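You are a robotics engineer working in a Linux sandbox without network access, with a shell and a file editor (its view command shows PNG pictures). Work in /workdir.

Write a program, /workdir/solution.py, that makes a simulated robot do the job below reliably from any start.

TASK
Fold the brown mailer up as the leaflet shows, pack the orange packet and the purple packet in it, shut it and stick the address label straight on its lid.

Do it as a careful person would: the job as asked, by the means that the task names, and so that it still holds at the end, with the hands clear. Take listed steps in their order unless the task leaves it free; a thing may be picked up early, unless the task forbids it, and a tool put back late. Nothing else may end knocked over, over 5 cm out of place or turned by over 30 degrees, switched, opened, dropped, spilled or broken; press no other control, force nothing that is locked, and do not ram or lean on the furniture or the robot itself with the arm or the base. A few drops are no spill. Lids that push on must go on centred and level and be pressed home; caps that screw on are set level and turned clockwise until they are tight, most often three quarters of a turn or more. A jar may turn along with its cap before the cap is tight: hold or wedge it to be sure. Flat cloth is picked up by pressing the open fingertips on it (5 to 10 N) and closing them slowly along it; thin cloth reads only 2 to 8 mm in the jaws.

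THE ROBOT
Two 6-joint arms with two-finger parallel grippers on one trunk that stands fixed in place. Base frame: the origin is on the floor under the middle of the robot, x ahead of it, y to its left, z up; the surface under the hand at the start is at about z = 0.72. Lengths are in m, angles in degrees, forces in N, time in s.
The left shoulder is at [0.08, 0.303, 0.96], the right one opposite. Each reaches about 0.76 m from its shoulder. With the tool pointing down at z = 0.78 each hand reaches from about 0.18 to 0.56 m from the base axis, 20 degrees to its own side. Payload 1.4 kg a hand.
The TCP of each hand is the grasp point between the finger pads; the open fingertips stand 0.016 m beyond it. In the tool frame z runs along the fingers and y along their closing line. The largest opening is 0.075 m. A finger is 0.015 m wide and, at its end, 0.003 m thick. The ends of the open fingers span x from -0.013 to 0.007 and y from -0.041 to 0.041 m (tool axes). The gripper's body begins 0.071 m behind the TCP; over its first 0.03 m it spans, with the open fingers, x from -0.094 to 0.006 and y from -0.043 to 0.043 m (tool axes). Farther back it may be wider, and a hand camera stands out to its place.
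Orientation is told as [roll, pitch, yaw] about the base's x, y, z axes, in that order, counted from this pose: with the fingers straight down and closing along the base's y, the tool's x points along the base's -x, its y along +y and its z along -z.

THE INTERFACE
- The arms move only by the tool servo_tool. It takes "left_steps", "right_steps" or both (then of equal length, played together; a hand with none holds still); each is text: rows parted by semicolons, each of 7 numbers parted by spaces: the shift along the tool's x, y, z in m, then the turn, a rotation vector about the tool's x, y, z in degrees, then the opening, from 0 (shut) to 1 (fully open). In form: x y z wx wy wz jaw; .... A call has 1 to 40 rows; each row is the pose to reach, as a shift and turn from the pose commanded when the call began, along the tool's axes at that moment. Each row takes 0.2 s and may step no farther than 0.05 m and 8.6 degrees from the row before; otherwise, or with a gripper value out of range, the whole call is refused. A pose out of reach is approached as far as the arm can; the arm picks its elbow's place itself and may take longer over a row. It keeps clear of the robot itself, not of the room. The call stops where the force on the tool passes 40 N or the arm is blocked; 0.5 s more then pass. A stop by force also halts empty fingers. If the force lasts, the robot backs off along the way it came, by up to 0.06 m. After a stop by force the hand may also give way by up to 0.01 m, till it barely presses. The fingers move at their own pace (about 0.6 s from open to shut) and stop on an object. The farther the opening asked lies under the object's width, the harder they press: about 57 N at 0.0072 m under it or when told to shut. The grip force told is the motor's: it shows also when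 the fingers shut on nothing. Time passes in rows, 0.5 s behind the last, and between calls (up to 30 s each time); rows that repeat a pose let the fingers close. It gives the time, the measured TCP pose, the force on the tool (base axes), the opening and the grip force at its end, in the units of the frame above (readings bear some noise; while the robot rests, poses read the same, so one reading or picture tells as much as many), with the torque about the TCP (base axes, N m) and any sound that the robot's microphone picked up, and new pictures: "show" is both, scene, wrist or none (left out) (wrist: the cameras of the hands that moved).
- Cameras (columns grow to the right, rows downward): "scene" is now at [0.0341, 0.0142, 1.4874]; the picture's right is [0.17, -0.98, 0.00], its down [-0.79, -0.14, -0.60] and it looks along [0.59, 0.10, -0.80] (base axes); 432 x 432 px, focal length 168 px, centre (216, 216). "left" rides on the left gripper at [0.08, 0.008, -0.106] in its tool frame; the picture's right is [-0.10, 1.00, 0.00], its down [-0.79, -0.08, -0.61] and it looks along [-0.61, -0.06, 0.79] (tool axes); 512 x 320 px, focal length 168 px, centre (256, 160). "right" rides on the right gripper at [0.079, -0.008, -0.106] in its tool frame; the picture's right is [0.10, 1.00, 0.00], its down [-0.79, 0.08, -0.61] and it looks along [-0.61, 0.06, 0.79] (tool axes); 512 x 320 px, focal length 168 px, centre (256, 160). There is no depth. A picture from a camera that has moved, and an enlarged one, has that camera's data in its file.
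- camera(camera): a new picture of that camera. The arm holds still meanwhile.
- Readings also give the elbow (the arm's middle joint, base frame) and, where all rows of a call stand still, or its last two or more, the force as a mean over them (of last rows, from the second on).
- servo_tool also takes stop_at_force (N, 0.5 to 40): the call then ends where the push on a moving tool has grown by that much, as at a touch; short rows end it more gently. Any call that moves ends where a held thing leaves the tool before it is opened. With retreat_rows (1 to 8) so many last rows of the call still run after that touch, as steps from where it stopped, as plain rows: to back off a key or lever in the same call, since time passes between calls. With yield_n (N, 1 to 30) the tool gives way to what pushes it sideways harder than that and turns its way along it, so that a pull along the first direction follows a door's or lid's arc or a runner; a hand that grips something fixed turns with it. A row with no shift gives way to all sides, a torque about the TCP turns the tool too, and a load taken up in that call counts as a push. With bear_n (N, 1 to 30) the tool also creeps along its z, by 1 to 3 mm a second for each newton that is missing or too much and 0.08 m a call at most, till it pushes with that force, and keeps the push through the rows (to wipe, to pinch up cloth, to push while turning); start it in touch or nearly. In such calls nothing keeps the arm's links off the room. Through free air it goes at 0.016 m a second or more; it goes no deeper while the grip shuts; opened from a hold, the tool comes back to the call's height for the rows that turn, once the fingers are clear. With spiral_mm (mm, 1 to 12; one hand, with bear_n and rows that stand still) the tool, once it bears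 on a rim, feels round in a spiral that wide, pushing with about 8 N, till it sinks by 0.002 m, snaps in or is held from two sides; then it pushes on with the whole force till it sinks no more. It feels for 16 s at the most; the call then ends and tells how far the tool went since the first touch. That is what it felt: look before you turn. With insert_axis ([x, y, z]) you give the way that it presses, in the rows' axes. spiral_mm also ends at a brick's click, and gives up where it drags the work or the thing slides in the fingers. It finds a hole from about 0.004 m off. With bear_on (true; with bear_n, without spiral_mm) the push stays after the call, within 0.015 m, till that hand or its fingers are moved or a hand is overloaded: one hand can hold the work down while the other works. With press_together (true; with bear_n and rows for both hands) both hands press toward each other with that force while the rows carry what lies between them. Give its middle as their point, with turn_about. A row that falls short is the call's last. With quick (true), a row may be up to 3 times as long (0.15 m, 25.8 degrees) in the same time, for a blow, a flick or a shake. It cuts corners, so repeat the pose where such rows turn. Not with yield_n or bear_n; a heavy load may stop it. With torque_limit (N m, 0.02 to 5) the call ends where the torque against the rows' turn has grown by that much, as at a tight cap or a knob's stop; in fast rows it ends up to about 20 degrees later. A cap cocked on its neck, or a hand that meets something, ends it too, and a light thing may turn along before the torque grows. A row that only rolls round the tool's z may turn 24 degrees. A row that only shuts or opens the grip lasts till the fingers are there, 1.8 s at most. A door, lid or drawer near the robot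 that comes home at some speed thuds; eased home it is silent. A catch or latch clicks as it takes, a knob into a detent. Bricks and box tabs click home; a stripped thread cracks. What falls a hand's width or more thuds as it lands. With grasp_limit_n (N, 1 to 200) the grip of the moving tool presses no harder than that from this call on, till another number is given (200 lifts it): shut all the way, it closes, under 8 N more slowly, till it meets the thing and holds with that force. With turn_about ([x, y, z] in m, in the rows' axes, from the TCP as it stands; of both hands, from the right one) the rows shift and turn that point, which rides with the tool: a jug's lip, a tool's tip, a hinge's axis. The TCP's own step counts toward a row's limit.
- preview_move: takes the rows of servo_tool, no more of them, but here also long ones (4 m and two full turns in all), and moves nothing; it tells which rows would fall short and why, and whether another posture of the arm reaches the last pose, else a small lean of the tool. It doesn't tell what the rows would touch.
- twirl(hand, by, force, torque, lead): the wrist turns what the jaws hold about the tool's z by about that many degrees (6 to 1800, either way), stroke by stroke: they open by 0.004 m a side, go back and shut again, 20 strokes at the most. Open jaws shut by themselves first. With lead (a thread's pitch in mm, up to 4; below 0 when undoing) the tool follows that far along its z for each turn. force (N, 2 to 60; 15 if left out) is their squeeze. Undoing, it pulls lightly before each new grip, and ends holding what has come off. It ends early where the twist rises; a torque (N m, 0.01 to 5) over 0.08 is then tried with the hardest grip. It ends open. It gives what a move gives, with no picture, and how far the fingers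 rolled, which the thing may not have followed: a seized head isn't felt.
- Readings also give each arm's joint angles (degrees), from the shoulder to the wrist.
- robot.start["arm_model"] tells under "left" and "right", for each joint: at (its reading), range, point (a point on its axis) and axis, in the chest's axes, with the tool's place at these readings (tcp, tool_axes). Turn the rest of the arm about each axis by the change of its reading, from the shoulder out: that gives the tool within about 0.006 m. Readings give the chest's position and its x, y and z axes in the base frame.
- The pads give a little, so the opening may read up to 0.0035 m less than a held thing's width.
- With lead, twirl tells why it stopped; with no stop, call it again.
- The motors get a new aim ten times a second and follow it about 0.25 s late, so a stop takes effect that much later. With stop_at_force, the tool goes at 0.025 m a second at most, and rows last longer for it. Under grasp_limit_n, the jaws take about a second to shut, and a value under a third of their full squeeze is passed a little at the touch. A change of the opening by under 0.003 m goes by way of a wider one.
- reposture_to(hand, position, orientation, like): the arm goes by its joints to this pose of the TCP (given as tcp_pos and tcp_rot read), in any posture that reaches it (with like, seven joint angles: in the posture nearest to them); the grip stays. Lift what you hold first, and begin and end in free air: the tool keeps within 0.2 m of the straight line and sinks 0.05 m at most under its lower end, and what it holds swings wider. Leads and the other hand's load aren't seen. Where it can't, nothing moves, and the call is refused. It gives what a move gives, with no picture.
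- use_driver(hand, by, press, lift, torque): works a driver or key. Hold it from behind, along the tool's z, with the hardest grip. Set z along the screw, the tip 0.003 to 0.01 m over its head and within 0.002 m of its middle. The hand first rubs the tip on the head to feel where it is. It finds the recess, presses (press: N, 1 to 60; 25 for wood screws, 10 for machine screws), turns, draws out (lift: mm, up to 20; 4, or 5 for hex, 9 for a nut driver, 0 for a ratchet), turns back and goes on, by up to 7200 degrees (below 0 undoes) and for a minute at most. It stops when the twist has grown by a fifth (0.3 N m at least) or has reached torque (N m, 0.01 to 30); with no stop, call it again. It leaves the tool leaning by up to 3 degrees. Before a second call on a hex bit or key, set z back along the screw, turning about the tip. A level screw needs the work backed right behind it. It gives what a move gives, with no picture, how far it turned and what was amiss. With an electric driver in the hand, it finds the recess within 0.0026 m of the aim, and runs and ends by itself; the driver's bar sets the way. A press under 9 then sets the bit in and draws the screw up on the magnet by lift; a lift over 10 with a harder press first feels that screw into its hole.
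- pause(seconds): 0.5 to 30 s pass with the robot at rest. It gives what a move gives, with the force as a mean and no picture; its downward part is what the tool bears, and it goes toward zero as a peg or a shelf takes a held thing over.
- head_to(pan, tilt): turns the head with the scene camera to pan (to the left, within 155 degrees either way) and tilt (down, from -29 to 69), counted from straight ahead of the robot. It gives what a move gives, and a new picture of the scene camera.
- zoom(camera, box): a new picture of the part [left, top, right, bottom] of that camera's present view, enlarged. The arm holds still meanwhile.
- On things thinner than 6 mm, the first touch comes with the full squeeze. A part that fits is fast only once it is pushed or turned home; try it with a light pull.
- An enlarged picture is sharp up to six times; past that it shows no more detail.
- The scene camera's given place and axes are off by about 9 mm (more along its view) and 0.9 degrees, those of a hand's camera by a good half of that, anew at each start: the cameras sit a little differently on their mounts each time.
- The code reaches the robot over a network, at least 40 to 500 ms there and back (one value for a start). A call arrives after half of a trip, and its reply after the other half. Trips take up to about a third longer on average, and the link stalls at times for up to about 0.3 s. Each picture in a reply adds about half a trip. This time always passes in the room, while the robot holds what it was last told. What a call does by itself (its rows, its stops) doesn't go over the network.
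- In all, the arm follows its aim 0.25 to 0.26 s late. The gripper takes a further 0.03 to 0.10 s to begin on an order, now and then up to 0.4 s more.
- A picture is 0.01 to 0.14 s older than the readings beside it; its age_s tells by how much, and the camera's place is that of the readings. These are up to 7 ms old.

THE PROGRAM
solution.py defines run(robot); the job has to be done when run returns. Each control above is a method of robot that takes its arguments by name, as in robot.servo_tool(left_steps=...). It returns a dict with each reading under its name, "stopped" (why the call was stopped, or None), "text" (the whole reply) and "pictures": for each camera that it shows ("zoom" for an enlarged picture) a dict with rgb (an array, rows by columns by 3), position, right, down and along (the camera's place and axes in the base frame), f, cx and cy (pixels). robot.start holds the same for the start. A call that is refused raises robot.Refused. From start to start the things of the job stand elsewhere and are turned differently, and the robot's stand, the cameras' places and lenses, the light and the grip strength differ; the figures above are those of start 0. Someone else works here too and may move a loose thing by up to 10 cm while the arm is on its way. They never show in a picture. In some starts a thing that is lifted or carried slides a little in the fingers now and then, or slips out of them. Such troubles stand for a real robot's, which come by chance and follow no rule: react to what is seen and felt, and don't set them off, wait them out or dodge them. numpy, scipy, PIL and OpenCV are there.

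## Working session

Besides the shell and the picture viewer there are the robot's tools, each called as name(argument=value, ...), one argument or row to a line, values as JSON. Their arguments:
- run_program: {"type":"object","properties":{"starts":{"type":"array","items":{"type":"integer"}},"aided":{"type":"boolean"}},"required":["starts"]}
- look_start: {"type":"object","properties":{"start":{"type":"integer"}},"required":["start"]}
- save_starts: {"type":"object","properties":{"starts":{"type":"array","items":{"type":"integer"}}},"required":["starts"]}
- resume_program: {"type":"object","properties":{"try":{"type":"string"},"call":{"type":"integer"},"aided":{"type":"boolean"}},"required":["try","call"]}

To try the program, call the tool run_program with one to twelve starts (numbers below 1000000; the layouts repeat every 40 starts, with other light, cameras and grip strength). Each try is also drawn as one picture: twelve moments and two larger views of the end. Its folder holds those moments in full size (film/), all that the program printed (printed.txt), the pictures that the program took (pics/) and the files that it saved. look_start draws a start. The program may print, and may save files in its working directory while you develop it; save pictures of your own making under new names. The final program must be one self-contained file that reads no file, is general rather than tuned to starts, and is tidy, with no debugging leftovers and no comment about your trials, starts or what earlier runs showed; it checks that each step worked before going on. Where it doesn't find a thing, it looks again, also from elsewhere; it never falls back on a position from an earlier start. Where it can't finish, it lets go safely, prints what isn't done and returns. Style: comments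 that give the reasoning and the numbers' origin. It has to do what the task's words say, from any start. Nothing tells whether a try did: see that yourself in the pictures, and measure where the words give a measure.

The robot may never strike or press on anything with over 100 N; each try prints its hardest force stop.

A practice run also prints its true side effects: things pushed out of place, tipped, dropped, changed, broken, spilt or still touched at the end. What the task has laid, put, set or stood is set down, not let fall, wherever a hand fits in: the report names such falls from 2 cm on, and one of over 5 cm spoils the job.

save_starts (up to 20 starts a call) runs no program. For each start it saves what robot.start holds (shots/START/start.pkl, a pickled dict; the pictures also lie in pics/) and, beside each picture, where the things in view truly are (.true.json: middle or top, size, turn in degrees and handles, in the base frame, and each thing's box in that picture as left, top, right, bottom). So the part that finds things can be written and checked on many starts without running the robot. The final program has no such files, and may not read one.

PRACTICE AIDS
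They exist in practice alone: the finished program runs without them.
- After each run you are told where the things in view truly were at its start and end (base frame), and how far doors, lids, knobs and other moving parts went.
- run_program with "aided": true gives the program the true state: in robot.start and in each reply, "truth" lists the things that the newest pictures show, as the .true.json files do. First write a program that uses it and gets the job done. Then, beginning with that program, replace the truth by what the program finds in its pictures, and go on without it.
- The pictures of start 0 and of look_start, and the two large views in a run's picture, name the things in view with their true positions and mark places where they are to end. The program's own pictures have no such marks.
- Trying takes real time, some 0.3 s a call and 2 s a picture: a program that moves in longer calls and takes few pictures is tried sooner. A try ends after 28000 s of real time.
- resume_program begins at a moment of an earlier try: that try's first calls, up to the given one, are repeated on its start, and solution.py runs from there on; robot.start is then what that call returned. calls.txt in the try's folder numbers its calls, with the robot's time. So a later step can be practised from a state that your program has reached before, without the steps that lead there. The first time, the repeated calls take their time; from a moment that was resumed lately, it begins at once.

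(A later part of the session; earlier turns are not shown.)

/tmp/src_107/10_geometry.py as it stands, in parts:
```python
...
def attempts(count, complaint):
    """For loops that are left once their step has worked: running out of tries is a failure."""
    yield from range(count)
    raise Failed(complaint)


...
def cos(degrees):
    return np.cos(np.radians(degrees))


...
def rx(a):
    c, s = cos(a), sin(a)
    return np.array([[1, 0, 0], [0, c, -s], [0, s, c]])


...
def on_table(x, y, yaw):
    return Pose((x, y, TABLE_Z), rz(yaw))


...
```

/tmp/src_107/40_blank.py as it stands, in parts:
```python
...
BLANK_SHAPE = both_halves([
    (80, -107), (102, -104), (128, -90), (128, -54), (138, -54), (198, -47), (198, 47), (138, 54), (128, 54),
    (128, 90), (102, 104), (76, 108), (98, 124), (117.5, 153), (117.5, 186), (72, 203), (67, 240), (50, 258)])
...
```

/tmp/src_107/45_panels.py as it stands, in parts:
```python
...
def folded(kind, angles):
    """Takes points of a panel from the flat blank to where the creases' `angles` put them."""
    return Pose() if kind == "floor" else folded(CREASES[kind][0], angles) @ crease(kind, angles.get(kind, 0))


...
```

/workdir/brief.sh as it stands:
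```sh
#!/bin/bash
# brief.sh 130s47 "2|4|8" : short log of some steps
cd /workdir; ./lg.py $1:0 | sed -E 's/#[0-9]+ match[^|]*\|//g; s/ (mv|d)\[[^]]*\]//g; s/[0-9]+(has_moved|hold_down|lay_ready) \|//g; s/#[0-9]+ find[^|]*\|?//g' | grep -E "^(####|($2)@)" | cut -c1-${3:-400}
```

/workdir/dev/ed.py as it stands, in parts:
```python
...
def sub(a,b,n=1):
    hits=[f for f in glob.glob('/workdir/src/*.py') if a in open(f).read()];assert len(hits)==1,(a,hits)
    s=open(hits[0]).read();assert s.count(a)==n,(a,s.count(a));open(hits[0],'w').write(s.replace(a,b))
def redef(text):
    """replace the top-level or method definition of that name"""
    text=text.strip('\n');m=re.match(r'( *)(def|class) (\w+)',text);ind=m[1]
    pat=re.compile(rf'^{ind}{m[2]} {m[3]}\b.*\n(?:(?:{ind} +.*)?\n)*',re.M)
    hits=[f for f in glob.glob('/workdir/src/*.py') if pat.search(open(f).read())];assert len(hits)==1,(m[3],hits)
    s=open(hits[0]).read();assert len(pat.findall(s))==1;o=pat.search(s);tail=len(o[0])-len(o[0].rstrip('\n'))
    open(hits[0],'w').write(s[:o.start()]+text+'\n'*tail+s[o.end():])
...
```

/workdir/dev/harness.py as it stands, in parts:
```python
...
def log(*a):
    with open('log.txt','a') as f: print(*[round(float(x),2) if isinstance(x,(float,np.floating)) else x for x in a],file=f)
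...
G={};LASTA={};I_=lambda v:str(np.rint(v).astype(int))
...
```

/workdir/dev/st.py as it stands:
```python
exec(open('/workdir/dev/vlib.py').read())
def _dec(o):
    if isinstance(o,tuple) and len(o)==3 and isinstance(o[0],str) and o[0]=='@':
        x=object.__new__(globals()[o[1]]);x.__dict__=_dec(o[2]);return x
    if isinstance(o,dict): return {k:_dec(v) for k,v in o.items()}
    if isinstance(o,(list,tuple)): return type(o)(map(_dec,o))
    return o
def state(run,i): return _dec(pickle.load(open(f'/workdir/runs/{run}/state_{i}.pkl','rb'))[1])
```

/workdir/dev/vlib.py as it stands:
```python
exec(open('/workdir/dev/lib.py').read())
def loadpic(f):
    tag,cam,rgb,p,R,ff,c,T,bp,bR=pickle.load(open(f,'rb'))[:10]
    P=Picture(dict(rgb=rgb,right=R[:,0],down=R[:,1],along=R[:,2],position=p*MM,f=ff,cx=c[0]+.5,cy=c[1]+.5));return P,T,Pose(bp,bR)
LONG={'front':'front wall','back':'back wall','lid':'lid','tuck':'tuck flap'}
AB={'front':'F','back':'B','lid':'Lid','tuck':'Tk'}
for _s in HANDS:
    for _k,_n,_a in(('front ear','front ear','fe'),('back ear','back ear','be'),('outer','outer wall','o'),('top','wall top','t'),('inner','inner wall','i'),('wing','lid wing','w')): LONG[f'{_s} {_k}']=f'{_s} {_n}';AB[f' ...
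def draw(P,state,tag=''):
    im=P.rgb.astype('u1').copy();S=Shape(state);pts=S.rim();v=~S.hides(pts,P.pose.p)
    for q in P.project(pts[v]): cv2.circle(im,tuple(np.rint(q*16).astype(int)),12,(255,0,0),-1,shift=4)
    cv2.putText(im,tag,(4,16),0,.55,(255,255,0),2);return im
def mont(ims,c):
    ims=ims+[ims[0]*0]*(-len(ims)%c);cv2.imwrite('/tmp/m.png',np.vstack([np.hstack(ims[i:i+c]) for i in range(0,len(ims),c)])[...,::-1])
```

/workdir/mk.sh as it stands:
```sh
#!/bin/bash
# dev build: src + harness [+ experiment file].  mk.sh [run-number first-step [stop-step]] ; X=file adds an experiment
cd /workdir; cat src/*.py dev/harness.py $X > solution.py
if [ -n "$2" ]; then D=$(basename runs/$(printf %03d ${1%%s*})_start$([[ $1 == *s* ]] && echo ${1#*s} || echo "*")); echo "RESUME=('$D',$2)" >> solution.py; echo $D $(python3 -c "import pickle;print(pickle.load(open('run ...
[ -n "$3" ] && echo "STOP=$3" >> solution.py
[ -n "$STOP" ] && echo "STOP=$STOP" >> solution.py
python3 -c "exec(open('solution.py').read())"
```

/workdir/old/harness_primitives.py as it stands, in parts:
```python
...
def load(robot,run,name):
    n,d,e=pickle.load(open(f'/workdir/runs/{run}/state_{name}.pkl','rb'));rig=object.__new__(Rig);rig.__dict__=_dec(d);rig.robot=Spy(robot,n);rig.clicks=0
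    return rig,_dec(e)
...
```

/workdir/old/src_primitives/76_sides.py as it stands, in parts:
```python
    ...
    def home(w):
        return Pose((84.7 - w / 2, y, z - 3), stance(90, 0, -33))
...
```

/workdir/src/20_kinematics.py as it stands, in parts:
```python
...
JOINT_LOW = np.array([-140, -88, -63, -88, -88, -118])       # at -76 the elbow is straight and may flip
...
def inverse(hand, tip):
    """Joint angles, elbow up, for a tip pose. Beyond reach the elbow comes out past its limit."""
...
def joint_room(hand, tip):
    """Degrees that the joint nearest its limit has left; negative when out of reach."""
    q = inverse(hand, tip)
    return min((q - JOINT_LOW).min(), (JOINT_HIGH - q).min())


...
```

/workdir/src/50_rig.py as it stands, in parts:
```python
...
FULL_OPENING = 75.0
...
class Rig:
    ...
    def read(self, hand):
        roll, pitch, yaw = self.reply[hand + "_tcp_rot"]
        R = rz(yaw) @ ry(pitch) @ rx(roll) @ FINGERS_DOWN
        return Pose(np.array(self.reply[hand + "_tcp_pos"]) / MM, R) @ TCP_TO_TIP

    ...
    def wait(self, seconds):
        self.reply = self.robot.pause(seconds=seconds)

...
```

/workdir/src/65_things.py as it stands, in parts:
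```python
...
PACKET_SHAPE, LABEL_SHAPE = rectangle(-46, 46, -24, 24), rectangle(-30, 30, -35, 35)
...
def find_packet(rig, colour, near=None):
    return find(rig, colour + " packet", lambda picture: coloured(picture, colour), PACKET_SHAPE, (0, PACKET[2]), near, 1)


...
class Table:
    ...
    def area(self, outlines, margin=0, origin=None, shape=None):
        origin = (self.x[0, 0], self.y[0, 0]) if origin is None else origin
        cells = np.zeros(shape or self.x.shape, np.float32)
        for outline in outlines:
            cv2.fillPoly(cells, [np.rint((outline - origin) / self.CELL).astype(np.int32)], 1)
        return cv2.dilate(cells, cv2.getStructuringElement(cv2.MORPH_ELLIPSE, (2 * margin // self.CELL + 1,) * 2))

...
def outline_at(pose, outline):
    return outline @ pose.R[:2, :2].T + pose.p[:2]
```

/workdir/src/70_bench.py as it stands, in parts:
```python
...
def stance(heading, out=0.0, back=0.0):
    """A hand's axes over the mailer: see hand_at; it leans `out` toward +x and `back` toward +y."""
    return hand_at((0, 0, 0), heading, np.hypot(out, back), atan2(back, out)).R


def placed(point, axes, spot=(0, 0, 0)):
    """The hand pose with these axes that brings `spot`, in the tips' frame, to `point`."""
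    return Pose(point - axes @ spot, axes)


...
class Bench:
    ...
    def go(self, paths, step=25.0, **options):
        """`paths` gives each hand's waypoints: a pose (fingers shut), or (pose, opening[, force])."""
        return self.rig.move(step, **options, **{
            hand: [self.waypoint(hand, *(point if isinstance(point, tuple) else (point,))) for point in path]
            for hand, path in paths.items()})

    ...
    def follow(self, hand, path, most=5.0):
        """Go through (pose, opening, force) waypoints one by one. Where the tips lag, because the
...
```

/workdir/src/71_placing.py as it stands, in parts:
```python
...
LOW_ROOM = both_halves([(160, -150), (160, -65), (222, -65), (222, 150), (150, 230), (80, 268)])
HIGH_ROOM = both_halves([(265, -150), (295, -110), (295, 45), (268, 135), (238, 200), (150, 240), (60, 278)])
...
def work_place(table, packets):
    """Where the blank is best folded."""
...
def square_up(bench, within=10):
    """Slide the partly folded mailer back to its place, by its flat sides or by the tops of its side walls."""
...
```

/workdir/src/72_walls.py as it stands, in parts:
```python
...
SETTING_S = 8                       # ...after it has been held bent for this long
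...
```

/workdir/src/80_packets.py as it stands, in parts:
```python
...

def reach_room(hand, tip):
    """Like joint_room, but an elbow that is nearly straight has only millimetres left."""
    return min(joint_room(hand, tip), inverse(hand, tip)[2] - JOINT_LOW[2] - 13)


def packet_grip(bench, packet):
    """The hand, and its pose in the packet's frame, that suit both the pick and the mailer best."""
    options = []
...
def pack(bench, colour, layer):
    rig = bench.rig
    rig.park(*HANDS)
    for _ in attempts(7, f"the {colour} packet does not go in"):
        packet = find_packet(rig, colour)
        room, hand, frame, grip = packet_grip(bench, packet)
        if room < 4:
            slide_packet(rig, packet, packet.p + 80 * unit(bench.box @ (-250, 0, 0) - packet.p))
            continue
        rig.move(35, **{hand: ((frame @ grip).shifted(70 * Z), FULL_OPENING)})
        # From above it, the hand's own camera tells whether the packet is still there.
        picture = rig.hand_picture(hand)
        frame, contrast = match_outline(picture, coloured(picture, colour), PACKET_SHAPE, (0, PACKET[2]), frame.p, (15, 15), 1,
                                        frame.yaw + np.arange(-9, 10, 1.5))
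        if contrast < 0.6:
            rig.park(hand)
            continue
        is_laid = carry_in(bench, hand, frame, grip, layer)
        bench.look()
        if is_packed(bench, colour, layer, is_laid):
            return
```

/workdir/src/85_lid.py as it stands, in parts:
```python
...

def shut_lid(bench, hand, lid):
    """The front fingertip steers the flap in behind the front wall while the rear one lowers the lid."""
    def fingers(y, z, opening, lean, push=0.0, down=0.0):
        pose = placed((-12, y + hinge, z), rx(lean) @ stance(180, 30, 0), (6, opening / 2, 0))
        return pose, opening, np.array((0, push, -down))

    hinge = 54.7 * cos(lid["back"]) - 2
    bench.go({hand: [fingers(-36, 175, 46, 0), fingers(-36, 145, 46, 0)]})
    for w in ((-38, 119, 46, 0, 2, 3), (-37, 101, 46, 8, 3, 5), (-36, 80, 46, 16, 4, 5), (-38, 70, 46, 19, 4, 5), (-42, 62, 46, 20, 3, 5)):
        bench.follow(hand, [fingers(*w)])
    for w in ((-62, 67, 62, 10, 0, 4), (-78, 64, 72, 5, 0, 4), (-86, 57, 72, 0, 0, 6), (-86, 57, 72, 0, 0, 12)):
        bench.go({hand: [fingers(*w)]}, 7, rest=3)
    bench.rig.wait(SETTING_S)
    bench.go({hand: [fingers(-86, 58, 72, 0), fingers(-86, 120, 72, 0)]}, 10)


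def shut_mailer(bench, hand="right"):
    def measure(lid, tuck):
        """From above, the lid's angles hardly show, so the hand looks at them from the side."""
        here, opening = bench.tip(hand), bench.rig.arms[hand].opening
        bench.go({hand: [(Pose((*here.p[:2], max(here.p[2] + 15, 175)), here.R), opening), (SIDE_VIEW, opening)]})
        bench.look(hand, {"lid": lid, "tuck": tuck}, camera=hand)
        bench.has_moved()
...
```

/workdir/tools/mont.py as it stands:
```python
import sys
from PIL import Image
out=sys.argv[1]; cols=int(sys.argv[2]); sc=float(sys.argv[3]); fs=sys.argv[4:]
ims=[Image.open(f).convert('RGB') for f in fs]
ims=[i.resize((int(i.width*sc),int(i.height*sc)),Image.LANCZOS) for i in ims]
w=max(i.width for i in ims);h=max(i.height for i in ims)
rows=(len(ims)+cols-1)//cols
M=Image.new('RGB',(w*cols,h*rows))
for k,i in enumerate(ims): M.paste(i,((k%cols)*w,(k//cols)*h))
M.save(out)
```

```bash
cd /workdir && cat src/65_things.py src/90_job.py; sed -n 1,62p src/40_blank.py; ./brief.sh 133s105 "0|1|5|9|10" 600; ls runs/133_start105 | head -8
```

```text
# ------------------------------------------------------ what is on the table

PACKET = np.array([92.0, 48, 16])
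PACKET_SHAPE, LABEL_SHAPE = rectangle(-46, 46, -24, 24), rectangle(-30, 30, -35, 35)
PACKET_TINTS = {"orange": np.array([0.53, 0.88]), "purple": np.array([0.28, -0.55])}
FEEDER_HEIGHT = 75.0


def coloured(picture, colour, full=0.45):
    """1 from the share `full` of the packet's tint on; print and glare can pale it that much."""
    tint = PACKET_TINTS[colour]
    return np.clip(picture.tint @ tint / (tint @ tint) / full, 0, 1)


def white(picture):
    """Near 1 for the brightest colourless things in view."""
    blue = picture.smooth[..., 2]
    plain = (np.linalg.norm(picture.tint, axis=-1) < 0.14) | (blue > 235)
    return plain * np.clip(3 * blue / np.percentile(blue, 99.5) - 1.4, 0, 1)


def find(rig, what, likeness, outline, heights, near, side):
    """The pose of a flat oblong thing. It stands out by 0.9 or more; parts of the leaflet do by up to 0.65."""
    def likeliest(picture, middle=WORK_MIDDLE, reach=WORK_REACH):
        return match_outline(picture, likeness(picture), outline, heights, middle, reach, 4, range(0, 180, 12))[0]

    def places():
        """Where it was last seen, its half of the table, each part of the table, and what the hands' cameras show."""
        if near is not None:
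            yield near, "scene"
        yield likeliest(rig.close_up((WORK_MIDDLE[0] + 40, 260 * side, TABLE_Z), 360)), "scene"
        rig.park(*HANDS)
        for y, x in product(side * np.array((140, 400, -140, -400)), (330, 610)):
            yield likeliest(rig.close_up((x, y, TABLE_Z), 230), (x, y), (150, 150)), "scene"
        for hand in HANDS:
            yield likeliest(rig.hand_picture(hand)), hand

    best = 0.68, None
    for place, camera in places():
        picture = rig.close_up(place @ (0, 0, heights[-1]), 140, camera)
        pose, contrast = match_outline(picture, likeness(picture), outline, heights, place.p, (15, 15), 0.7,
                                       place.yaw + np.arange(-15, 16))
        best = max(best, (contrast, pose), key=lambda found: found[0])
        if contrast > 0.8:
            break
    if best[1] is None:
        raise Failed(f"the {what} is not to be seen")
    return best[1]


def find_packet(rig, colour, near=None):
    return find(rig, colour + " packet", lambda picture: coloured(picture, colour), PACKET_SHAPE, (0, PACKET[2]), near, 1)


def find_label(rig, near=None):
    """The label on its feeder, which gives it out toward the robot."""
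    label = find(rig, "label", white, LABEL_SHAPE, (FEEDER_HEIGHT,), near, -1)
    return on_table(*label.p[:2], wrap(label.yaw + 90, 180) - 90)


class Table:
    """A map of the table in cells of 5 mm; rows follow y and columns x."""

    CELL = 5
    x, y = np.meshgrid(np.arange(60, 900, CELL), np.arange(-620, 620, CELL))

    def __init__(self, picture, loose):
        """`loose` holds the outlines of the job's own things; all else that is not mat has to stay as it is."""
        mat = picture.from_above(picture.card, on_table(0, 0, 0), self.x[0], self.y[:, 0]) < -0.3
        mat = cv2.morphologyEx(mat.astype(np.uint8), cv2.MORPH_OPEN, np.ones((3, 3)))
        rows = mat.any(1) & (abs(self.y[:, 0]) < 380)
        self.edge = np.percentile(self.x[0, mat[rows].argmax(1)], 25) - self.CELL / 2
        taken = (mat == 0) & (self.x > self.edge + 10) & (self.area(loose, 20) == 0)
        taken = cv2.morphologyEx(taken.astype(np.float32), cv2.MORPH_OPEN, np.ones((3, 3)))
        self.taken = np.maximum(taken, self.x < 140)        # the robot's stand

    def area(self, outlines, margin=0, origin=None, shape=None):
        origin = (self.x[0, 0], self.y[0, 0]) if origin is None else origin
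        cells = np.zeros(shape or self.x.shape, np.float32)
        for outline in outlines:
            cv2.fillPoly(cells, [np.rint((outline - origin) / self.CELL).astype(np.int32)], 1)
        return cv2.dilate(cells, cv2.getStructuringElement(cv2.MORPH_ELLIPSE, (2 * margin // self.CELL + 1,) * 2))

    def overlap(self, cells, outlines, margin=0):
        """For each place of the outlines' origin, how many square mm of `cells` they cover."""
        kernel = self.area(outlines, margin, np.full(2, -70 * self.CELL), (141, 141))
        return cv2.filter2D(cells.astype(np.float32), -1, kernel, borderType=cv2.BORDER_REPLICATE) * self.CELL ** 2

    def distance(self, point):
        return np.hypot(self.x - point[0], self.y - point[1])

    def cheapest(self, cost):
        return np.array([self.x.flat[cost.argmin()], self.y.flat[cost.argmin()], TABLE_Z])

    def card_on_mat(self, picture):
        """picture.card without the table's wooden rim and whatever else looks like card beside the mat."""
        pixels = np.moveaxis(np.indices(picture.card.shape)[::-1], 0, -1)
        cells = (picture.on_level(pixels, TABLE_Z)[..., :2] - (self.x[0, 0], self.y[0, 0])) / self.CELL
        beside = np.maximum(cv2.dilate(self.taken, np.ones((3, 3))), self.x < self.edge + 7)
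        return np.where(sample(beside, cells) > 0.5, np.minimum(picture.card, 0), picture.card)


def outline_at(pose, outline):
    return outline @ pose.R[:2, :2].T + pose.p[:2]


# ----------------------------------------------------------------- the job

def survey(bench):
    rig = bench.rig
    bench.box = find_bearings(rig)
    bench.packets = {colour: find_packet(rig, colour) for colour in PACKET_TINTS}
    loose = [outline_at(packet, PACKET_SHAPE) for packet in bench.packets.values()]
    bench.table = Table(rig.table_picture(), loose + [outline_at(bench.box, BLANK_SHAPE)])


def lay_square(bench):
    """With its lid up, the mailer can lie farther back, and it has to suit both hands alike."""
    bench.home = on_table(max(372, bench.table.edge + 48), bench.home.p[1], -90)
    square_up(bench)


def recentre(bench):
    """The tray needs less room than the blank did, so it can go where the lid is easiest to reach."""
    bench.home = on_table(max(392, bench.table.edge + 66), np.clip(bench.box.p[1], 5, 55), -92)
    square_up(bench, 12)


STEPS = [("find the things", survey),
         ("lay the mailer ready", lay_ready),
         ("raise the front wall", raise_front_wall),
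         ("lift the back wall", break_back_crease),
         ("raise the back wall", raise_back_wall),
         ("square the mailer up", lay_square),
         ("turn the right ears in", turn_ears, "right"),
         ("turn the left ears in", turn_ears, "left"),
         ("raise the left wall", raise_side, "left"),
         ("roll the left wall over", roll_side, "left"),
         ("raise the right wall", raise_side, "right"),
         ("roll the right wall over", roll_side, "right"),
         ("square the tray up", recentre),
         ("fold the right wing", fold_wing, "right"),
         ("fold the left wing", fold_wing, "left"),
         ("pack the orange packet", pack, "orange", 0),
         ("pack the purple packet", pack, "purple", 1),
         ("shut the lid", shut_mailer),
         ("stick the label on", stick_label)]


def withdraw(bench, hand):
    """Set down what the hand still carries, let go, and take the hand up and away."""
    rig = bench.rig
    bench.let_go(hand)
    if rig.width(hand) > rig.arms[hand].opening + PACKET[1] / 2:
        rig.move(5, stop_at_force=8, **{hand: rig.tip(hand).shifted(-80 * Z)})
    here, opening = rig.tip(hand), min(rig.width(hand) + 25, FULL_OPENING)
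    rig.move(15, **{hand: [(here, opening), here.shifted(max(0, TABLE_Z + 200 - here.p[2]) * Z)]})
    rig.park(hand)


def run(robot):
    bench = Bench(Rig(robot))
    for done, (_, step, *arguments) in enumerate(STEPS):
        try:
            step(bench, *arguments)
        except (Failed, robot.Refused) as trouble:
            print(f"Stopped because {trouble}. Not done: " + ", ".join(name for name, *_ in STEPS[done:]))
            for hand in sorted(HANDS, key=lambda hand: hand in bench.ways_out):
                with suppress(robot.Refused):
                    withdraw(bench, hand)
            return
# --------------------------------------------------------------- the blank
# The mailer's frame: origin on the table under the middle of its floor, x toward the
# right wall, y toward the lid. Sizes are measured on pictures of the flat blank.

CARD = 3.0
SLOT = [(74.3, 16.5), (74.3, 38.5), (78.7, 38.5), (78.7, 16.5), (74.3, 16.5)]
# Cut edges of the right half, with the card to their left. The narrow slits are left out.
HALF_OUTLINE = [
    [(10, -107), (80, -107)], [(80, -105.2), (102, -103.7), (127.8, -90), (127.8, -59)],
    [(128, -54), (138.2, -54)], [(138.2, -50), (197.7, -47), (197.7, -38)],
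    [(197.7, -17), (197.7, 17)], [(197.7, 38), (197.7, 47), (138.2, 50)], [(138.2, 54), (128, 54)],
    [(127.8, 59), (127.8, 90), (102, 103.7), (80, 105.2)], [(117.5, 153), (117.5, 186), (72, 202.5)],
    [(67, 211), (67, 235)], [(45, 257.7), (0, 257.7)],
    SLOT, [(x, -y) for x, y in SLOT[::-1]]]
BLANK_EDGES = ([[(x, y, CARD / 2) for x, y in line] for line in HALF_OUTLINE]
               + [[(-x, y, CARD / 2) for x, y in line[::-1]] for line in HALF_OUTLINE])
BLANK_SHAPE = both_halves([
    (80, -107), (102, -104), (128, -90), (128, -54), (138, -54), (198, -47), (198, 47), (138, 54), (128, 54),
    (128, 90), (102, 104), (76, 108), (98, 124), (117.5, 153), (117.5, 186), (72, 203), (67, 240), (50, 258)])


def search_blank(picture):
    """Rough pose of the flat blank, and how well (up to 1) its shape matches there."""
    return match_outline(picture, picture.card > 0, BLANK_SHAPE, (0,), WORK_MIDDLE, WORK_REACH, 4, range(0, 360, 4))


def find_cut_edges(picture, points, directions, pose, reach):
    """Where, within `reach` pixels of each expected edge point, card gives way to the mat."""
    pixels, normals = edge_in_picture(picture, points, directions, pose)
    offsets = np.arange(-reach - 2, reach + 2.01, 0.25)
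    probes = pixels[:, None] + normals[:, None] * offsets[:, None]
    red, redness = sample(picture.smooth[..., 0], probes), sample(picture.redness, probes)
    inside = picture.holds(pixels)
    if inside.sum() < 20:
        return pixels, normals, np.zeros(len(pixels), bool)
    mat, card = np.percentile(redness[inside], [10, 85])
    step = ((red[:, 5:-11] - red[:, 11:-5]) * (redness[:, :-16] > 0.3 * mat + 0.7 * card)
            * (np.minimum(redness[:, 16:], redness[:, 12:-4]) < 0.4 * mat + 0.6 * card))
    found = pixels + normals * offsets[8:-8][step.argmax(1)][:, None]
    return found, normals, inside & (step.max(1) > 8)


def camera_from_edges(picture, pose, edges=BLANK_EDGES, reaches=(25, 15, 8, 4, 3)):
    """The camera's pose in the mailer's frame, refined from `pose`, and how many points fit."""
    points, directions = points_along(edges, 2.5, 2)
    fitting = 0
    for reach in reaches:
        found, normals, good = find_cut_edges(picture, points, directions, pose, reach)
        if good.sum() < 20:
            return pose, 0

        def moved(v):
            return Pose(pose.p + v[:3], turn(v[3:]) @ pose.R)

        def misses(v):
            return ((picture.project(points[good], moved(v)) - found[good]) * normals[good]).sum(1)

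        fit = least_squares(misses, np.zeros(6), loss="cauchy", f_scale=reach / 6)
        pose, fitting = moved(fit.x), int((abs(fit.fun) < 1).sum())
    return pose, fitting


#### 133_start105
0@0 |    
1@34 [381 -16] -14 |          128lay_ready
5@285 [334 258] -88 | 297square_up MIS=0.020 Lbe=-9.
9@360 [383 267] -90 | ! limit 361 right_walls:16 left 5 of 10 | ! limit 362 right_walls:17 left 15 of 15 | ! limit 363 right_walls:18 left 3 of 9 | 367right_wal F=88. B=89. | ! 372 roll_over:28 stopped in row 2 (left hand): the held thing left the tool | ! 373 roll_over:28 stopped in row 4 (left hand): the held thing left the tool | ! 377 roll_over:28 heard: click, click | 382roll_side Lfe=89 Lo=90. Lt=82. Li=98.
10@382 [384 265] -90 | 386has_moved Lfe=89. | ! limit 397 lift_inner_wall:19 right 13 of 21 | ! limit 398 lift_inner_wall:22 right 2 of 2 | ! limit 403 lift_inner_wall:19 right 13 of 21 | ! limit 404 lift_inner_wall:22 right 2 of 2 | ! limit 409 lift_inner_wall:19 right 13 of 21 | ! limit 410 lift_inner_wall:22 right 2 of 2 | 412raise_sid Rt=22 | ! limit 416 carry_side_up:16 right 20 of 30 | ! limit 417 carry_side_up:19 right 2 of 4 | 421raise_sid MIS=0.021 Ro=27 Rt=37 Ri=4. | ! limit 425 carry_side_up:16 right 20 of 30 | ! limit 426 carry_side_up:19 right 2 of 4 | 428raise_sid MIS=0.020 Ro=35
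calls.txt
film
film.png
log.txt
pics
printed.txt
s0003.jpg
s0003.pkl
```

```bash
cd /workdir && cat dev/layouts.py; cat > /tmp/a.py <<'E'
exec(open('/workdir/dev/st.py').read())
b=state('133_start105',1);t=b.table
im=np.zeros(t.x.shape+(3,),'u1');im[...,2]=t.taken*255
h=work_place(t,b.packets.values());print(h.p,h.yaw,t.edge)
im[...,1]=t.area([outline_at(h,HIGH_ROOM)])*80+t.area([outline_at(h,BLANK_SHAPE)])*100
im[...,0]=t.area([outline_at(p,PACKET_SHAPE) for p in b.packets.values()])*255
im=cv2.resize(np.ascontiguousarray(im.transpose(1,0,2)[::-1,::-1]),None,fx=3,fy=3,interpolation=0)
cv2.imwrite('/tmp/a.png',im)
E
python3 /tmp/a.py; ls runs/133_start105/film; python3 tools/mont.py /tmp/m.png 2 1 /tmp/a.png runs/133_start105/s0003.jpg
```

```text
def layout(s):
    T={}
    for c in('scene','left','right'): T|={t['name']:t for t in json.load(open(f'/workdir/shots/{s}/pics/000_{c}.true.json'))['things']}
    return {n.split()[0]:on_table(*np.array(T[n]['centre'][:2])*1000,T[n]['yaw']) for n in('brown mailer','orange packet','purple packet','address label') if n in T}
EDGE=[184,290,268,276,310,234,240,206,298,242,280,186,242,186,300,264,292,214,250,336,296,330,250,274,242,208,330,208,240,204,262,250,250,186,192,208,254,260,242,262]
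[335. 255. 720.] -88.5 197.5
00_0s.png
01_33s.png
02_78s.png
03_117s.png
04_168s.png
05_263s.png
06_369s.png
07_579s.png
08_677s.png
09_792s.png
10_982s.png
11_1142s.png
```

View /tmp/m.png

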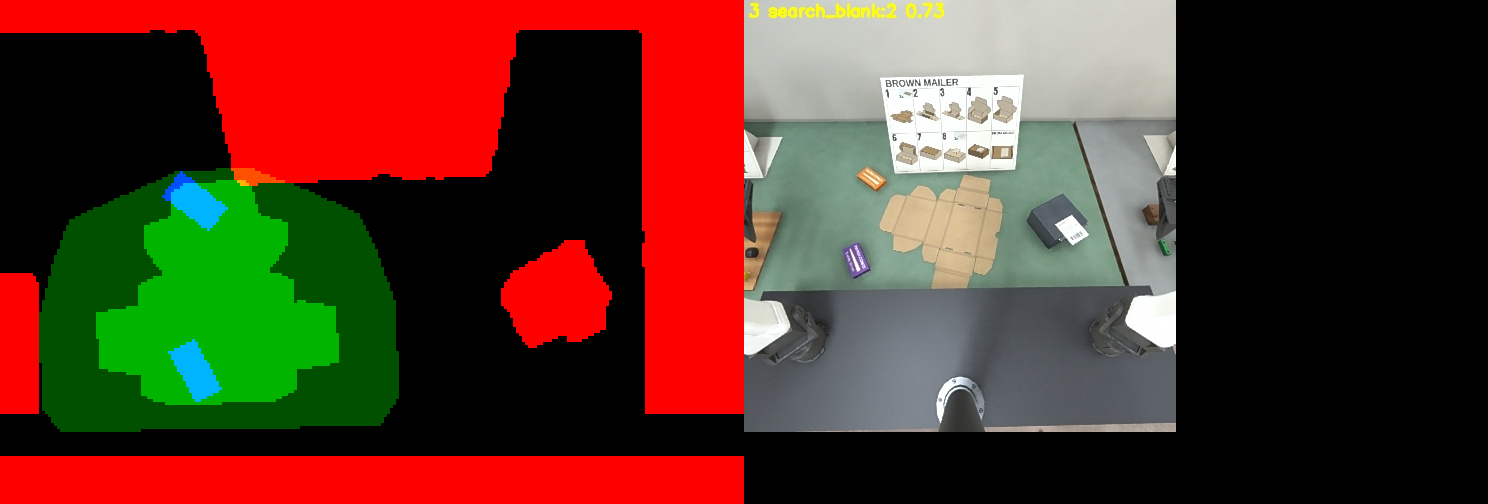

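View /workdir/runs/133_start105/film.png

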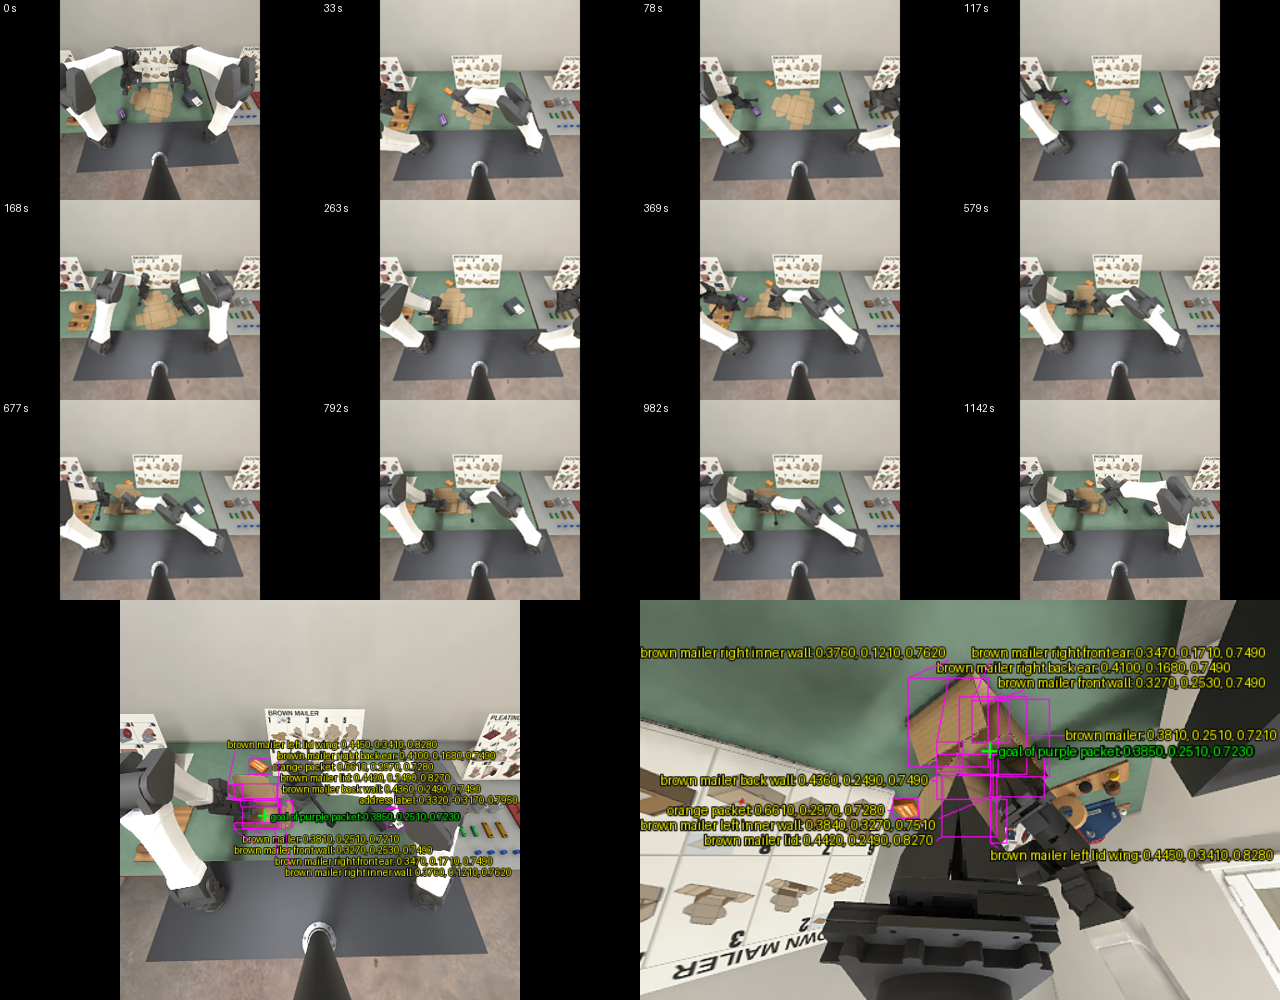

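```bash
cd /workdir && cat dev/ed.py; sed -n 1,60p src/45_panels.py; cat src/88_label.py
```

```text
import glob,re
def sub(a,b,n=1):
    hits=[f for f in glob.glob('/workdir/src/*.py') if a in open(f).read()];assert len(hits)==1,(a,hits)
    s=open(hits[0]).read();assert s.count(a)==n,(a,s.count(a));open(hits[0],'w').write(s.replace(a,b))
def redef(text):
    """replace the top-level or method definition of that name"""
    text=text.strip('\n');m=re.match(r'( *)(def|class) (\w+)',text);ind=m[1]
    pat=re.compile(rf'^{ind}{m[2]} {m[3]}\b.*\n(?:(?:{ind} +.*)?\n)*',re.M)
    hits=[f for f in glob.glob('/workdir/src/*.py') if pat.search(open(f).read())];assert len(hits)==1,(m[3],hits)
    s=open(hits[0]).read();assert len(pat.findall(s))==1;o=pat.search(s);tail=len(o[0])-len(o[0].rstrip('\n'))
    open(hits[0],'w').write(s[:o.start()]+text+'\n'*tail+s[o.end():])
def undef(name,ind=''):
    pat=re.compile(rf'^{ind}def {name}\b.*\n(?:(?:{ind} +.*)?\n)*',re.M)
    hits=[f for f in glob.glob('/workdir/src/*.py') if pat.search(open(f).read())];assert len(hits)==1
    s=open(hits[0]).read();open(hits[0],'w').write(pat.sub('',s))
# -------------------------------------------------- the mailer as it is folded

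# Every panel of the right half or the middle: its parent, a point of its crease on the flat
# blank, and the direction (degrees from x) in which it lies from that crease.
CREASES = {"front": ("floor", (0, -52.5), -90), "back": ("floor", (0, 52.5), 90),
           "lid": ("back", (0, 107.2), 90), "tuck": ("lid", (0, 209.2), 90),
           "front ear": ("front", (80, 0), 0), "back ear": ("back", (80, 0), 0), "wing": ("lid", (72, 0), 0),
           "outer": ("floor", (83.2, 0), 0), "top": ("outer", (138.2, 0), 0), "inner": ("top", (145.1, 0), 0)}
EAR = [(80, 55.7), (127.8, 59), (127.8, 90), (102, 103.7), (80, 105.2)]
# Their corners, anticlockwise, and which of the sides after these corners are cut, not creased.
OUTLINES = {"floor": (rectangle(-83, 83, -52.5, 52.5), ()),
            "front": (rectangle(-80, 80, -107.2, -52.5), (0,)),
            "back": (rectangle(-80, 80, 52.5, 107.2), ()),
            "lid": (rectangle(-72, 72, 107.2, 209.2), ()),
            "tuck": ([(-67, 209.2), (67, 209.2), (67, 236), (61, 251), (45, 257.7), (-45, 257.7), (-61, 251),
                      (-67, 236)], range(1, 8)),
            "front ear": ([(x, -y) for x, y in EAR[::-1]], range(4)),
            "back ear": (EAR, range(4)),
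            "wing": ([(72, 110), (85, 114), (98, 124), (111, 138), (117.5, 153), (117.5, 186), (72, 202.5)], range(6)),
            "outer": (rectangle(83.2, 138.2, -54, 54), (0, 2)),
            "top": (rectangle(138.2, 145.1, -50, 50), (0, 2)),
            "inner": ([(145.1, -50), (197.7, -47), (197.7, 47), (145.1, 50)], range(3))}
MIDDLE = ("floor", "front", "back", "lid", "tuck")
# All 17 panels by name, as (kind, side), the floor first and parents before their children.
PANELS = ({kind: (kind, "right") for kind in MIDDLE}
          | {f"{side} {kind}": (kind, side) for side in HANDS for kind in CREASES if kind not in MIDDLE})
FOLDS = list(PANELS)[1:]


def panel_name(kind, side):
    return kind if kind in MIDDLE else f"{side} {kind}"


PARENT = {name: panel_name(CREASES[kind][0], side) for name, (kind, side) in PANELS.items() if name in FOLDS}


def crease(kind, angle):
    _, point, direction = CREASES[kind]
    hinge = np.array([*point, CARD / 2])
    R = turn(angle * np.array([sin(direction), -cos(direction), 0]))
    return Pose(hinge - R @ hinge, R)


def folded(kind, angles):
    """Takes points of a panel from the flat blank to where the creases' `angles` put them."""
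    return Pose() if kind == "floor" else folded(CREASES[kind][0], angles) @ crease(kind, angles.get(kind, 0))


class Rim:
    """A panel's corners on both faces, and points round it in the middle of the card's thickness."""

    def __init__(self, outline, cut):
        corners = np.array([(x, y, CARD / 2) for x, y in outline])
        sides = [points_along([side], 5, 2) for side in zip(corners, np.roll(corners, -1, 0))]
        self.points, self.directions = map(np.vstack, zip(*sides))
        self.cut = np.concatenate([np.full(len(points), index in cut) for index, (points, _) in enumerate(sides)])
        self.corners = np.vstack([corners + face * CARD / 2 * Z for face in (-1, 1)])
        self.outward = np.cross(unit(np.roll(corners, -1, 0) - corners), Z)
        self.bounds = (self.outward * corners).sum(1)

# --------------------------------------------------------------- the label
# Its frame stands on the table under its middle; it is fed out toward -y.

LID_HEIGHT = 55.5
LABEL_PLACE = Pose((18, 1, 0))      # on the lid, a little right of its middle, as in the leaflet
LABEL_PITCH = 50                    # flatter than this, the gripper's body would meet the table
LABEL_BITE = 14                     # how much of the label lies between the pads


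def holding_label(frame, grip, y, z, opening=0.0, pitch=LABEL_PITCH, depth=0.0):
    """The waypoint that has the lower pad at (0, y, z) of `frame`, `depth` from its tip, and the label
    pointing along +y and `pitch` degrees down. `grip` is the hand's pose in the label's frame."""
    return frame @ Pose((0, y, z), rx(-pitch)) @ grip.shifted((0, 35 - LABEL_BITE + depth, opening / 2)), opening


def label_grip(hand, label):
    """Fingers one above the other, turned aside in the label's plane if the robot's stand is in the way."""
    def grip(swing):
        return Pose((0, LABEL_BITE - 35, 0), rz(swing) @ rx(-90) @ rz(90 - 90 * SIDE[hand]))

    def merit(swing):
        poses = [holding_label(label, grip(swing), y, FEEDER_HEIGHT + z)[0] for y, z in ((-50, -10), (-15, 5), (0, 85))]
        # The corners of the gripper's body, of its camera and of the wrist have to stay beyond x = 130.
        nearest = min((pose @ [(-94, 0, -122), (100, 0, -148), (-44, 0, -205)])[:, 0].min() for pose in poses)
        return min(*(reach_room(hand, pose) for pose in poses), (nearest - 130) / 2, 14) - abs(swing) / 8

    return grip(max(range(-30, 31, 10), key=merit))


def take_label(rig, hand, label):
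    """The label's free end stands 21 mm out from the feeder. The lower finger bends it up, so that
    the hand can grip it from above, and the hand peels the rest off the backing."""
    def under_edge(y, z, opening=44):
        return holding_label(label, grip, y - 35, FEEDER_HEIGHT + z, opening, depth=LABEL_BITE)

    for _ in attempts(4, "the label does not stay where it was seen"):
        label = find_label(rig, label)
        grip = label_grip(hand, label)
        rig.move(25, **{hand: under_edge(-22, 60)})
        picture = rig.hand_picture(hand)
        label, contrast = match_outline(picture, white(picture), LABEL_SHAPE, (FEEDER_HEIGHT,), label.p, (10, 10), 0.7,
                                        label.yaw + np.arange(-5, 6))
        if contrast > 0.6:
            break
        rig.park(hand)
    if rig.move(20, stop_at_force=25, **{hand: under_edge(-22, -8)}):
        raise Failed("the label's end does not stand free")
    rig.settle(hand, *under_edge(0, -8))
    # Pushed edge on, the label would shoot off. So the finger rises before it follows the edge's arc.
    y, z = 21 * (1 - cos(LABEL_PITCH)), 21 * sin(LABEL_PITCH)
    rig.move(5, **{hand: [under_edge(0, 11), under_edge(y, z)]})
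    rig.move(3, rest=3, **{hand: under_edge(y, z, 0)})
    rig.move(5, **{hand: [under_edge(y + on, z + up, 0) for on, up in ((5, 15), (12, 30), (15, 50), (15, 80))]})
    return grip


def see_label(rig, plane, height=0.0):
    """The label's pose in a plane, near that plane's origin, or None."""
    picture = rig.close_up(plane @ (0, 0, height), 130)
    pose, contrast = match_outline(picture, white(picture), LABEL_SHAPE, (height,), (0, 0), (35, 35), 0.7, range(-30, 31), plane)
    return pose if contrast > 0.6 else None


def lay_label(bench, hand, grip):
    """The label hangs straight on from the pads, 56 mm of it. Its far edge is set on the lid first,
    and the rest laid down from there. The other hand presses that end on and then holds the
    mailer, which weighs less than it takes to peel the lower finger off the glue."""
    def holding(y, z, *more):
        return holding_label(bench.box @ LABEL_PLACE, grip, y, LID_HEIGHT + z, *more)

    rig, helper = bench.rig, OTHER[hand]
    middle = bench.mirrored(helper, LABEL_PLACE).p + LID_HEIGHT * Z
    far_end, behind = Pose(middle + 21 * Y, stance(180, 24, 4)), Pose(middle + (10, 43, 0), stance(150, 48, 23))
    rig.move(20, **{hand: holding(-4, 60)})
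    for y, z in ((-4, 42), (-14, 27), (-19, 14), (-21, 7)):
        rig.settle(hand, *holding(y, z))
    bench.go({helper: [(far_end.shifted(by), 8) for by in ((100, 10, 60), (0, 0, 40), (0, 0, 12))]})
    bench.go({helper: [(far_end, 8)] + [(far_end.shifted(-2 * Z), 8, -6 * Z)] * 4 + [(far_end.shifted(10 * Z), 8)]}, 5)
    hold_down(bench, helper, behind, way=[behind.shifted(25 * Z)], is_held=True, force=7)
    rig.move(6, **{hand: [holding(-23, 5, opening, pitch) for pitch, opening in ((60, 10), (75, 20), (85, 20))]
                   + [holding(-52, 8, 24, 85), holding(-62, 20, 24, 80)]})
    rig.move(20, **{hand: holding(-75, 70, 24, 65)})
    rig.park(hand)
    bench.let_go(helper)


def press_label(bench, hand, label):
    """Dab it down all over; wiping would drag the mailer along."""
    spots = [bench.mirrored(hand, label @ Pose((0, y, LID_HEIGHT))).p for y in (0, 10, 20, 29, -10, -20, -29)]
    for opening in (8, 42):
        poses = [Pose(spot, stance(90, 0, -20)) for spot in spots]
        bench.go({hand: [(poses[0].shifted(30 * Z), opening)]})
        bench.has_moved()
        bench.go({hand: [(pose.shifted(z * Z), opening, -force * Z) for pose in poses
                         for z, force in ((7, 0), (0, 5), (0, 5), (7, 0))]}, 8)
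    bench.go({hand: [poses[0].shifted(60 * Z)]})


def stick_label(bench):
    rig, held = bench.rig, None
    rig.park(*HANDS)
    label = find_label(rig)
    hand = nearer_hand(label.p[1])
    # The wrist only rolls far enough if the mailer's front is turned toward that shoulder.
    bench.home = on_table(max(400, bench.table.edge + 75), 25 * SIDE[hand], -90 - 26 * SIDE[hand])
    for _ in attempts(4, "the label does not go on"):
        bench.look()
        square_up(bench, 16)
        rig.park(*HANDS)
        # A label that was held and is not on the lid may still be on the finger.
        if not held:
            grip = take_label(rig, hand, label)
        # Held nearly level, the label shows the scene camera how it sits in the fingers.
        rig.move(20, **{hand: [holding_label(bench.box @ LABEL_PLACE, grip, -16, z, pitch=pitch)
                               for z, pitch in ((150, LABEL_PITCH), (90, 20))]})
        held = see_label(rig, rig.tip(hand) @ grip.inverse())
        if held:
            bench.look()
            lay_label(bench, hand, held.inverse() @ rig.tip(hand))
        rig.park(*HANDS)
        bench.look()
        stuck = see_label(rig, bench.box @ LABEL_PLACE, LID_HEIGHT + 2)
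        if stuck:
            break
    press_label(bench, hand, bench.box.inverse() @ stuck)
    rig.park(hand)
```

```bash
cd /workdir && cat > /tmp/e.py <<'E'
exec(open('dev/ed.py').read())
redef('''
def reach_room(hand, tip):
    """Like joint_room, but an elbow that is nearly straight has only millimetres left, and the
    corners of the gripper's body, of its camera and of the wrist have to stay off the robot's stand."""
    nearest = (tip @ [(-94, 0, -122), (100, 0, -148), (-44, 0, -205)])[:, 0].min()
    return min(joint_room(hand, tip), inverse(hand, tip)[2] - JOINT_LOW[2] - 13, (nearest - 130) / 2)
''')
sub('''        # The corners of the gripper's body, of its camera and of the wrist have to stay beyond x = 130.
        nearest = min((pose @ [(-94, 0, -122), (100, 0, -148), (-44, 0, -205)])[:, 0].min() for pose in poses)
        return min(*(reach_room(hand, pose) for pose in poses), (nearest - 130) / 2, 14) - abs(swing) / 8
''','''        return min(*(reach_room(hand, pose) for pose in poses), 14) - abs(swing) / 8
''')
sub('''    for _ in attempts(7, f"the {colour} packet does not go in"):
        packet = find_packet(rig, colour)
        room, hand, frame, grip = packet_grip(bench, packet)
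        if room < 4:
''','''    for attempt in attempts(10, f"the {colour} packet does not go in"):
        packet = find_packet(rig, colour)
        room, hand, frame, grip = packet_grip(bench, packet)
        # A packet that is out of easy reach, or that keeps being missed, is drawn nearer to the mailer.
        if room < 4 or attempt % 4 == 3:
''')
redef('''
def lay_square(bench):
    """With its lid up, the mailer needs less room behind it. So it can lie farther back, and as
    near the robot's middle as the things beside it allow, to suit both hands alike."""
    table = bench.table
    packets = table.area([outline_at(packet, PACKET_SHAPE) for packet in bench.packets.values()])
    for y in np.linspace(30, bench.home.p[1], 12):
        bench.home = on_table(max(372, table.edge + 48), y, -90)
        if not any((cells * table.area([outline_at(bench.home, np.minimum(room, (np.inf, 110)))])).any()
                   for cells, room in ((packets, LOW_ROOM), (table.taken, HIGH_ROOM))):
            break
    square_up(bench)
''')
redef('''
def shut_lid(bench, hand, lid):
    """The front fingertip steers the flap in behind the front wall while the rear one lowers the lid."""
    def fingers(y, z, opening, lean, push=0.0, down=0.0):
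        pose = placed((-12, y + hinge, z), rx(lean) @ stance(180, 30, 0), (6, opening / 2, 0))
        return pose, opening, np.array((0, push, -down))

    def on_flap(angle, tuck, along):
        _, y, z = folded("tuck", lid | {"lid": angle, "tuck": tuck}) @ (0, 209.2 + along, 0) - hinge * Y
        return y, z, min(9 - y, FULL_OPENING)

    hinge, up = 54.7 * cos(lid["back"]) - 2, max(lid["lid"], 33)
    y, z, opening = on_flap(up, lid["tuck"], 37)
    bench.go({hand: [fingers(y, z + above, opening, 0) for above in (40, 10)]})
    for way in ((*on_flap(up + 6, 86, 31), 0, 2, 3), (*on_flap(up / 2 + 34.5, 99, 23), 8, 3, 5),
                (-36, 80, 46, 16, 4, 5), (-38, 70, 46, 19, 4, 5), (-42, 62, 46, 20, 3, 5), (-47, 58, 46, 12, 3, 6)):
        bench.follow(hand, [fingers(*way)])
    for way in ((-62, 60, 62, 6, 0, 5), (-78, 59, 72, 3, 0, 5), (-86, 57, 72, 0, 0, 6), (-86, 57, 72, 0, 0, 12)):
        bench.go({hand: [fingers(*way)]}, 7, rest=3)
    bench.rig.wait(SETTING_S)
    bench.go({hand: [fingers(-86, 58, 72, 0), fingers(-86, 120, 72, 0)]}, 10)
''')
E
python3 /tmp/e.py; cat > /tmp/a.py <<'E'
exec(open('/workdir/dev/st.py').read())
for up,tk in((33,70),(46,62),(54,57)):
  for a,t,l in((up,tk,37),(up+6,86,31),(up/2+34.5,99,23),(60,112,20)): print(up,(folded('tuck',{'back':88,'lid':a,'tuck':t})@(0,209.2+l,0))[1:])
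E
python3 /tmp/a.py
```

```text
33 [-34.7 138. ]
33 [-33.8 122. ]
33 [-36.  104.4]
33 [-37.   90.8]
46 [-52.4 120.8]
46 [-46.3 100.5]
46 [-40.9  93.8]
46 [-37.   90.8]
54 [-61.4 108.3]
54 [-51.5  86. ]
54 [-43.3  87.1]
54 [-37.   90.8]
```

```bash
cd /workdir && python3 - <<'E'
exec(open('dev/ed.py').read())
sub('lid["tuck"], 37)','lid["tuck"], 39)');sub('86, 31)','86, 35)');sub('99, 23)','99, 25)')
E
python3 - <<'E'
exec(open('/workdir/dev/st.py').read())
print(state('133_start84',0).rig.reply['left_tcp_pos'])
E
cat > dev/x_sab.py <<'E'
_shut=shut_lid
def shut_lid(bench,hand,lid):
    p=_dec(pickle.load(open('/workdir/runs/133_start84/state_0.pkl','rb'))[1]).rig.reply['left_tcp_pos']
    if G.get('sab') or np.linalg.norm(np.array(p)-bench.rig.robot.start['left_tcp_pos'])>.002: return _shut(bench,hand,lid)
    G['sab']=1;log('SABOTAGE')
    def fingers(y, z, opening, lean, push=0.0, down=0.0):
        return placed((-12, y, z), rx(lean) @ stance(180, 30, 0), (6, opening / 2, 0)), opening, np.array((0, push, -down))
    bench.go({hand: [fingers(-36, 175, 46, 0), fingers(-36, 145, 46, 0)]})
    for w in ((-38, 119, 46, 0, 2, 3), (-37, 101, 46, 8, 3, 5), (-36, 86, 46, 16, 4, 5)):
        bench.follow(hand, [fingers(*w)])
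    for w in ((-62, 80, 62, 10, 0, 4), (-78, 70, 72, 5, 0, 4), (-86, 57, 72, 0, 0, 6), (-86, 57, 72, 0, 0, 12)):
        bench.go({hand: [fingers(*w)]}, 7, rest=3)
    bench.rig.wait(SETTING_S)
    bench.go({hand: [fingers(-86, 58, 72, 0), fingers(-86, 120, 72, 0)]}, 10)
E
X=dev/x_sab.py ./mk.sh
```

```text
[0.3428, 0.2588, 0.9359]
```

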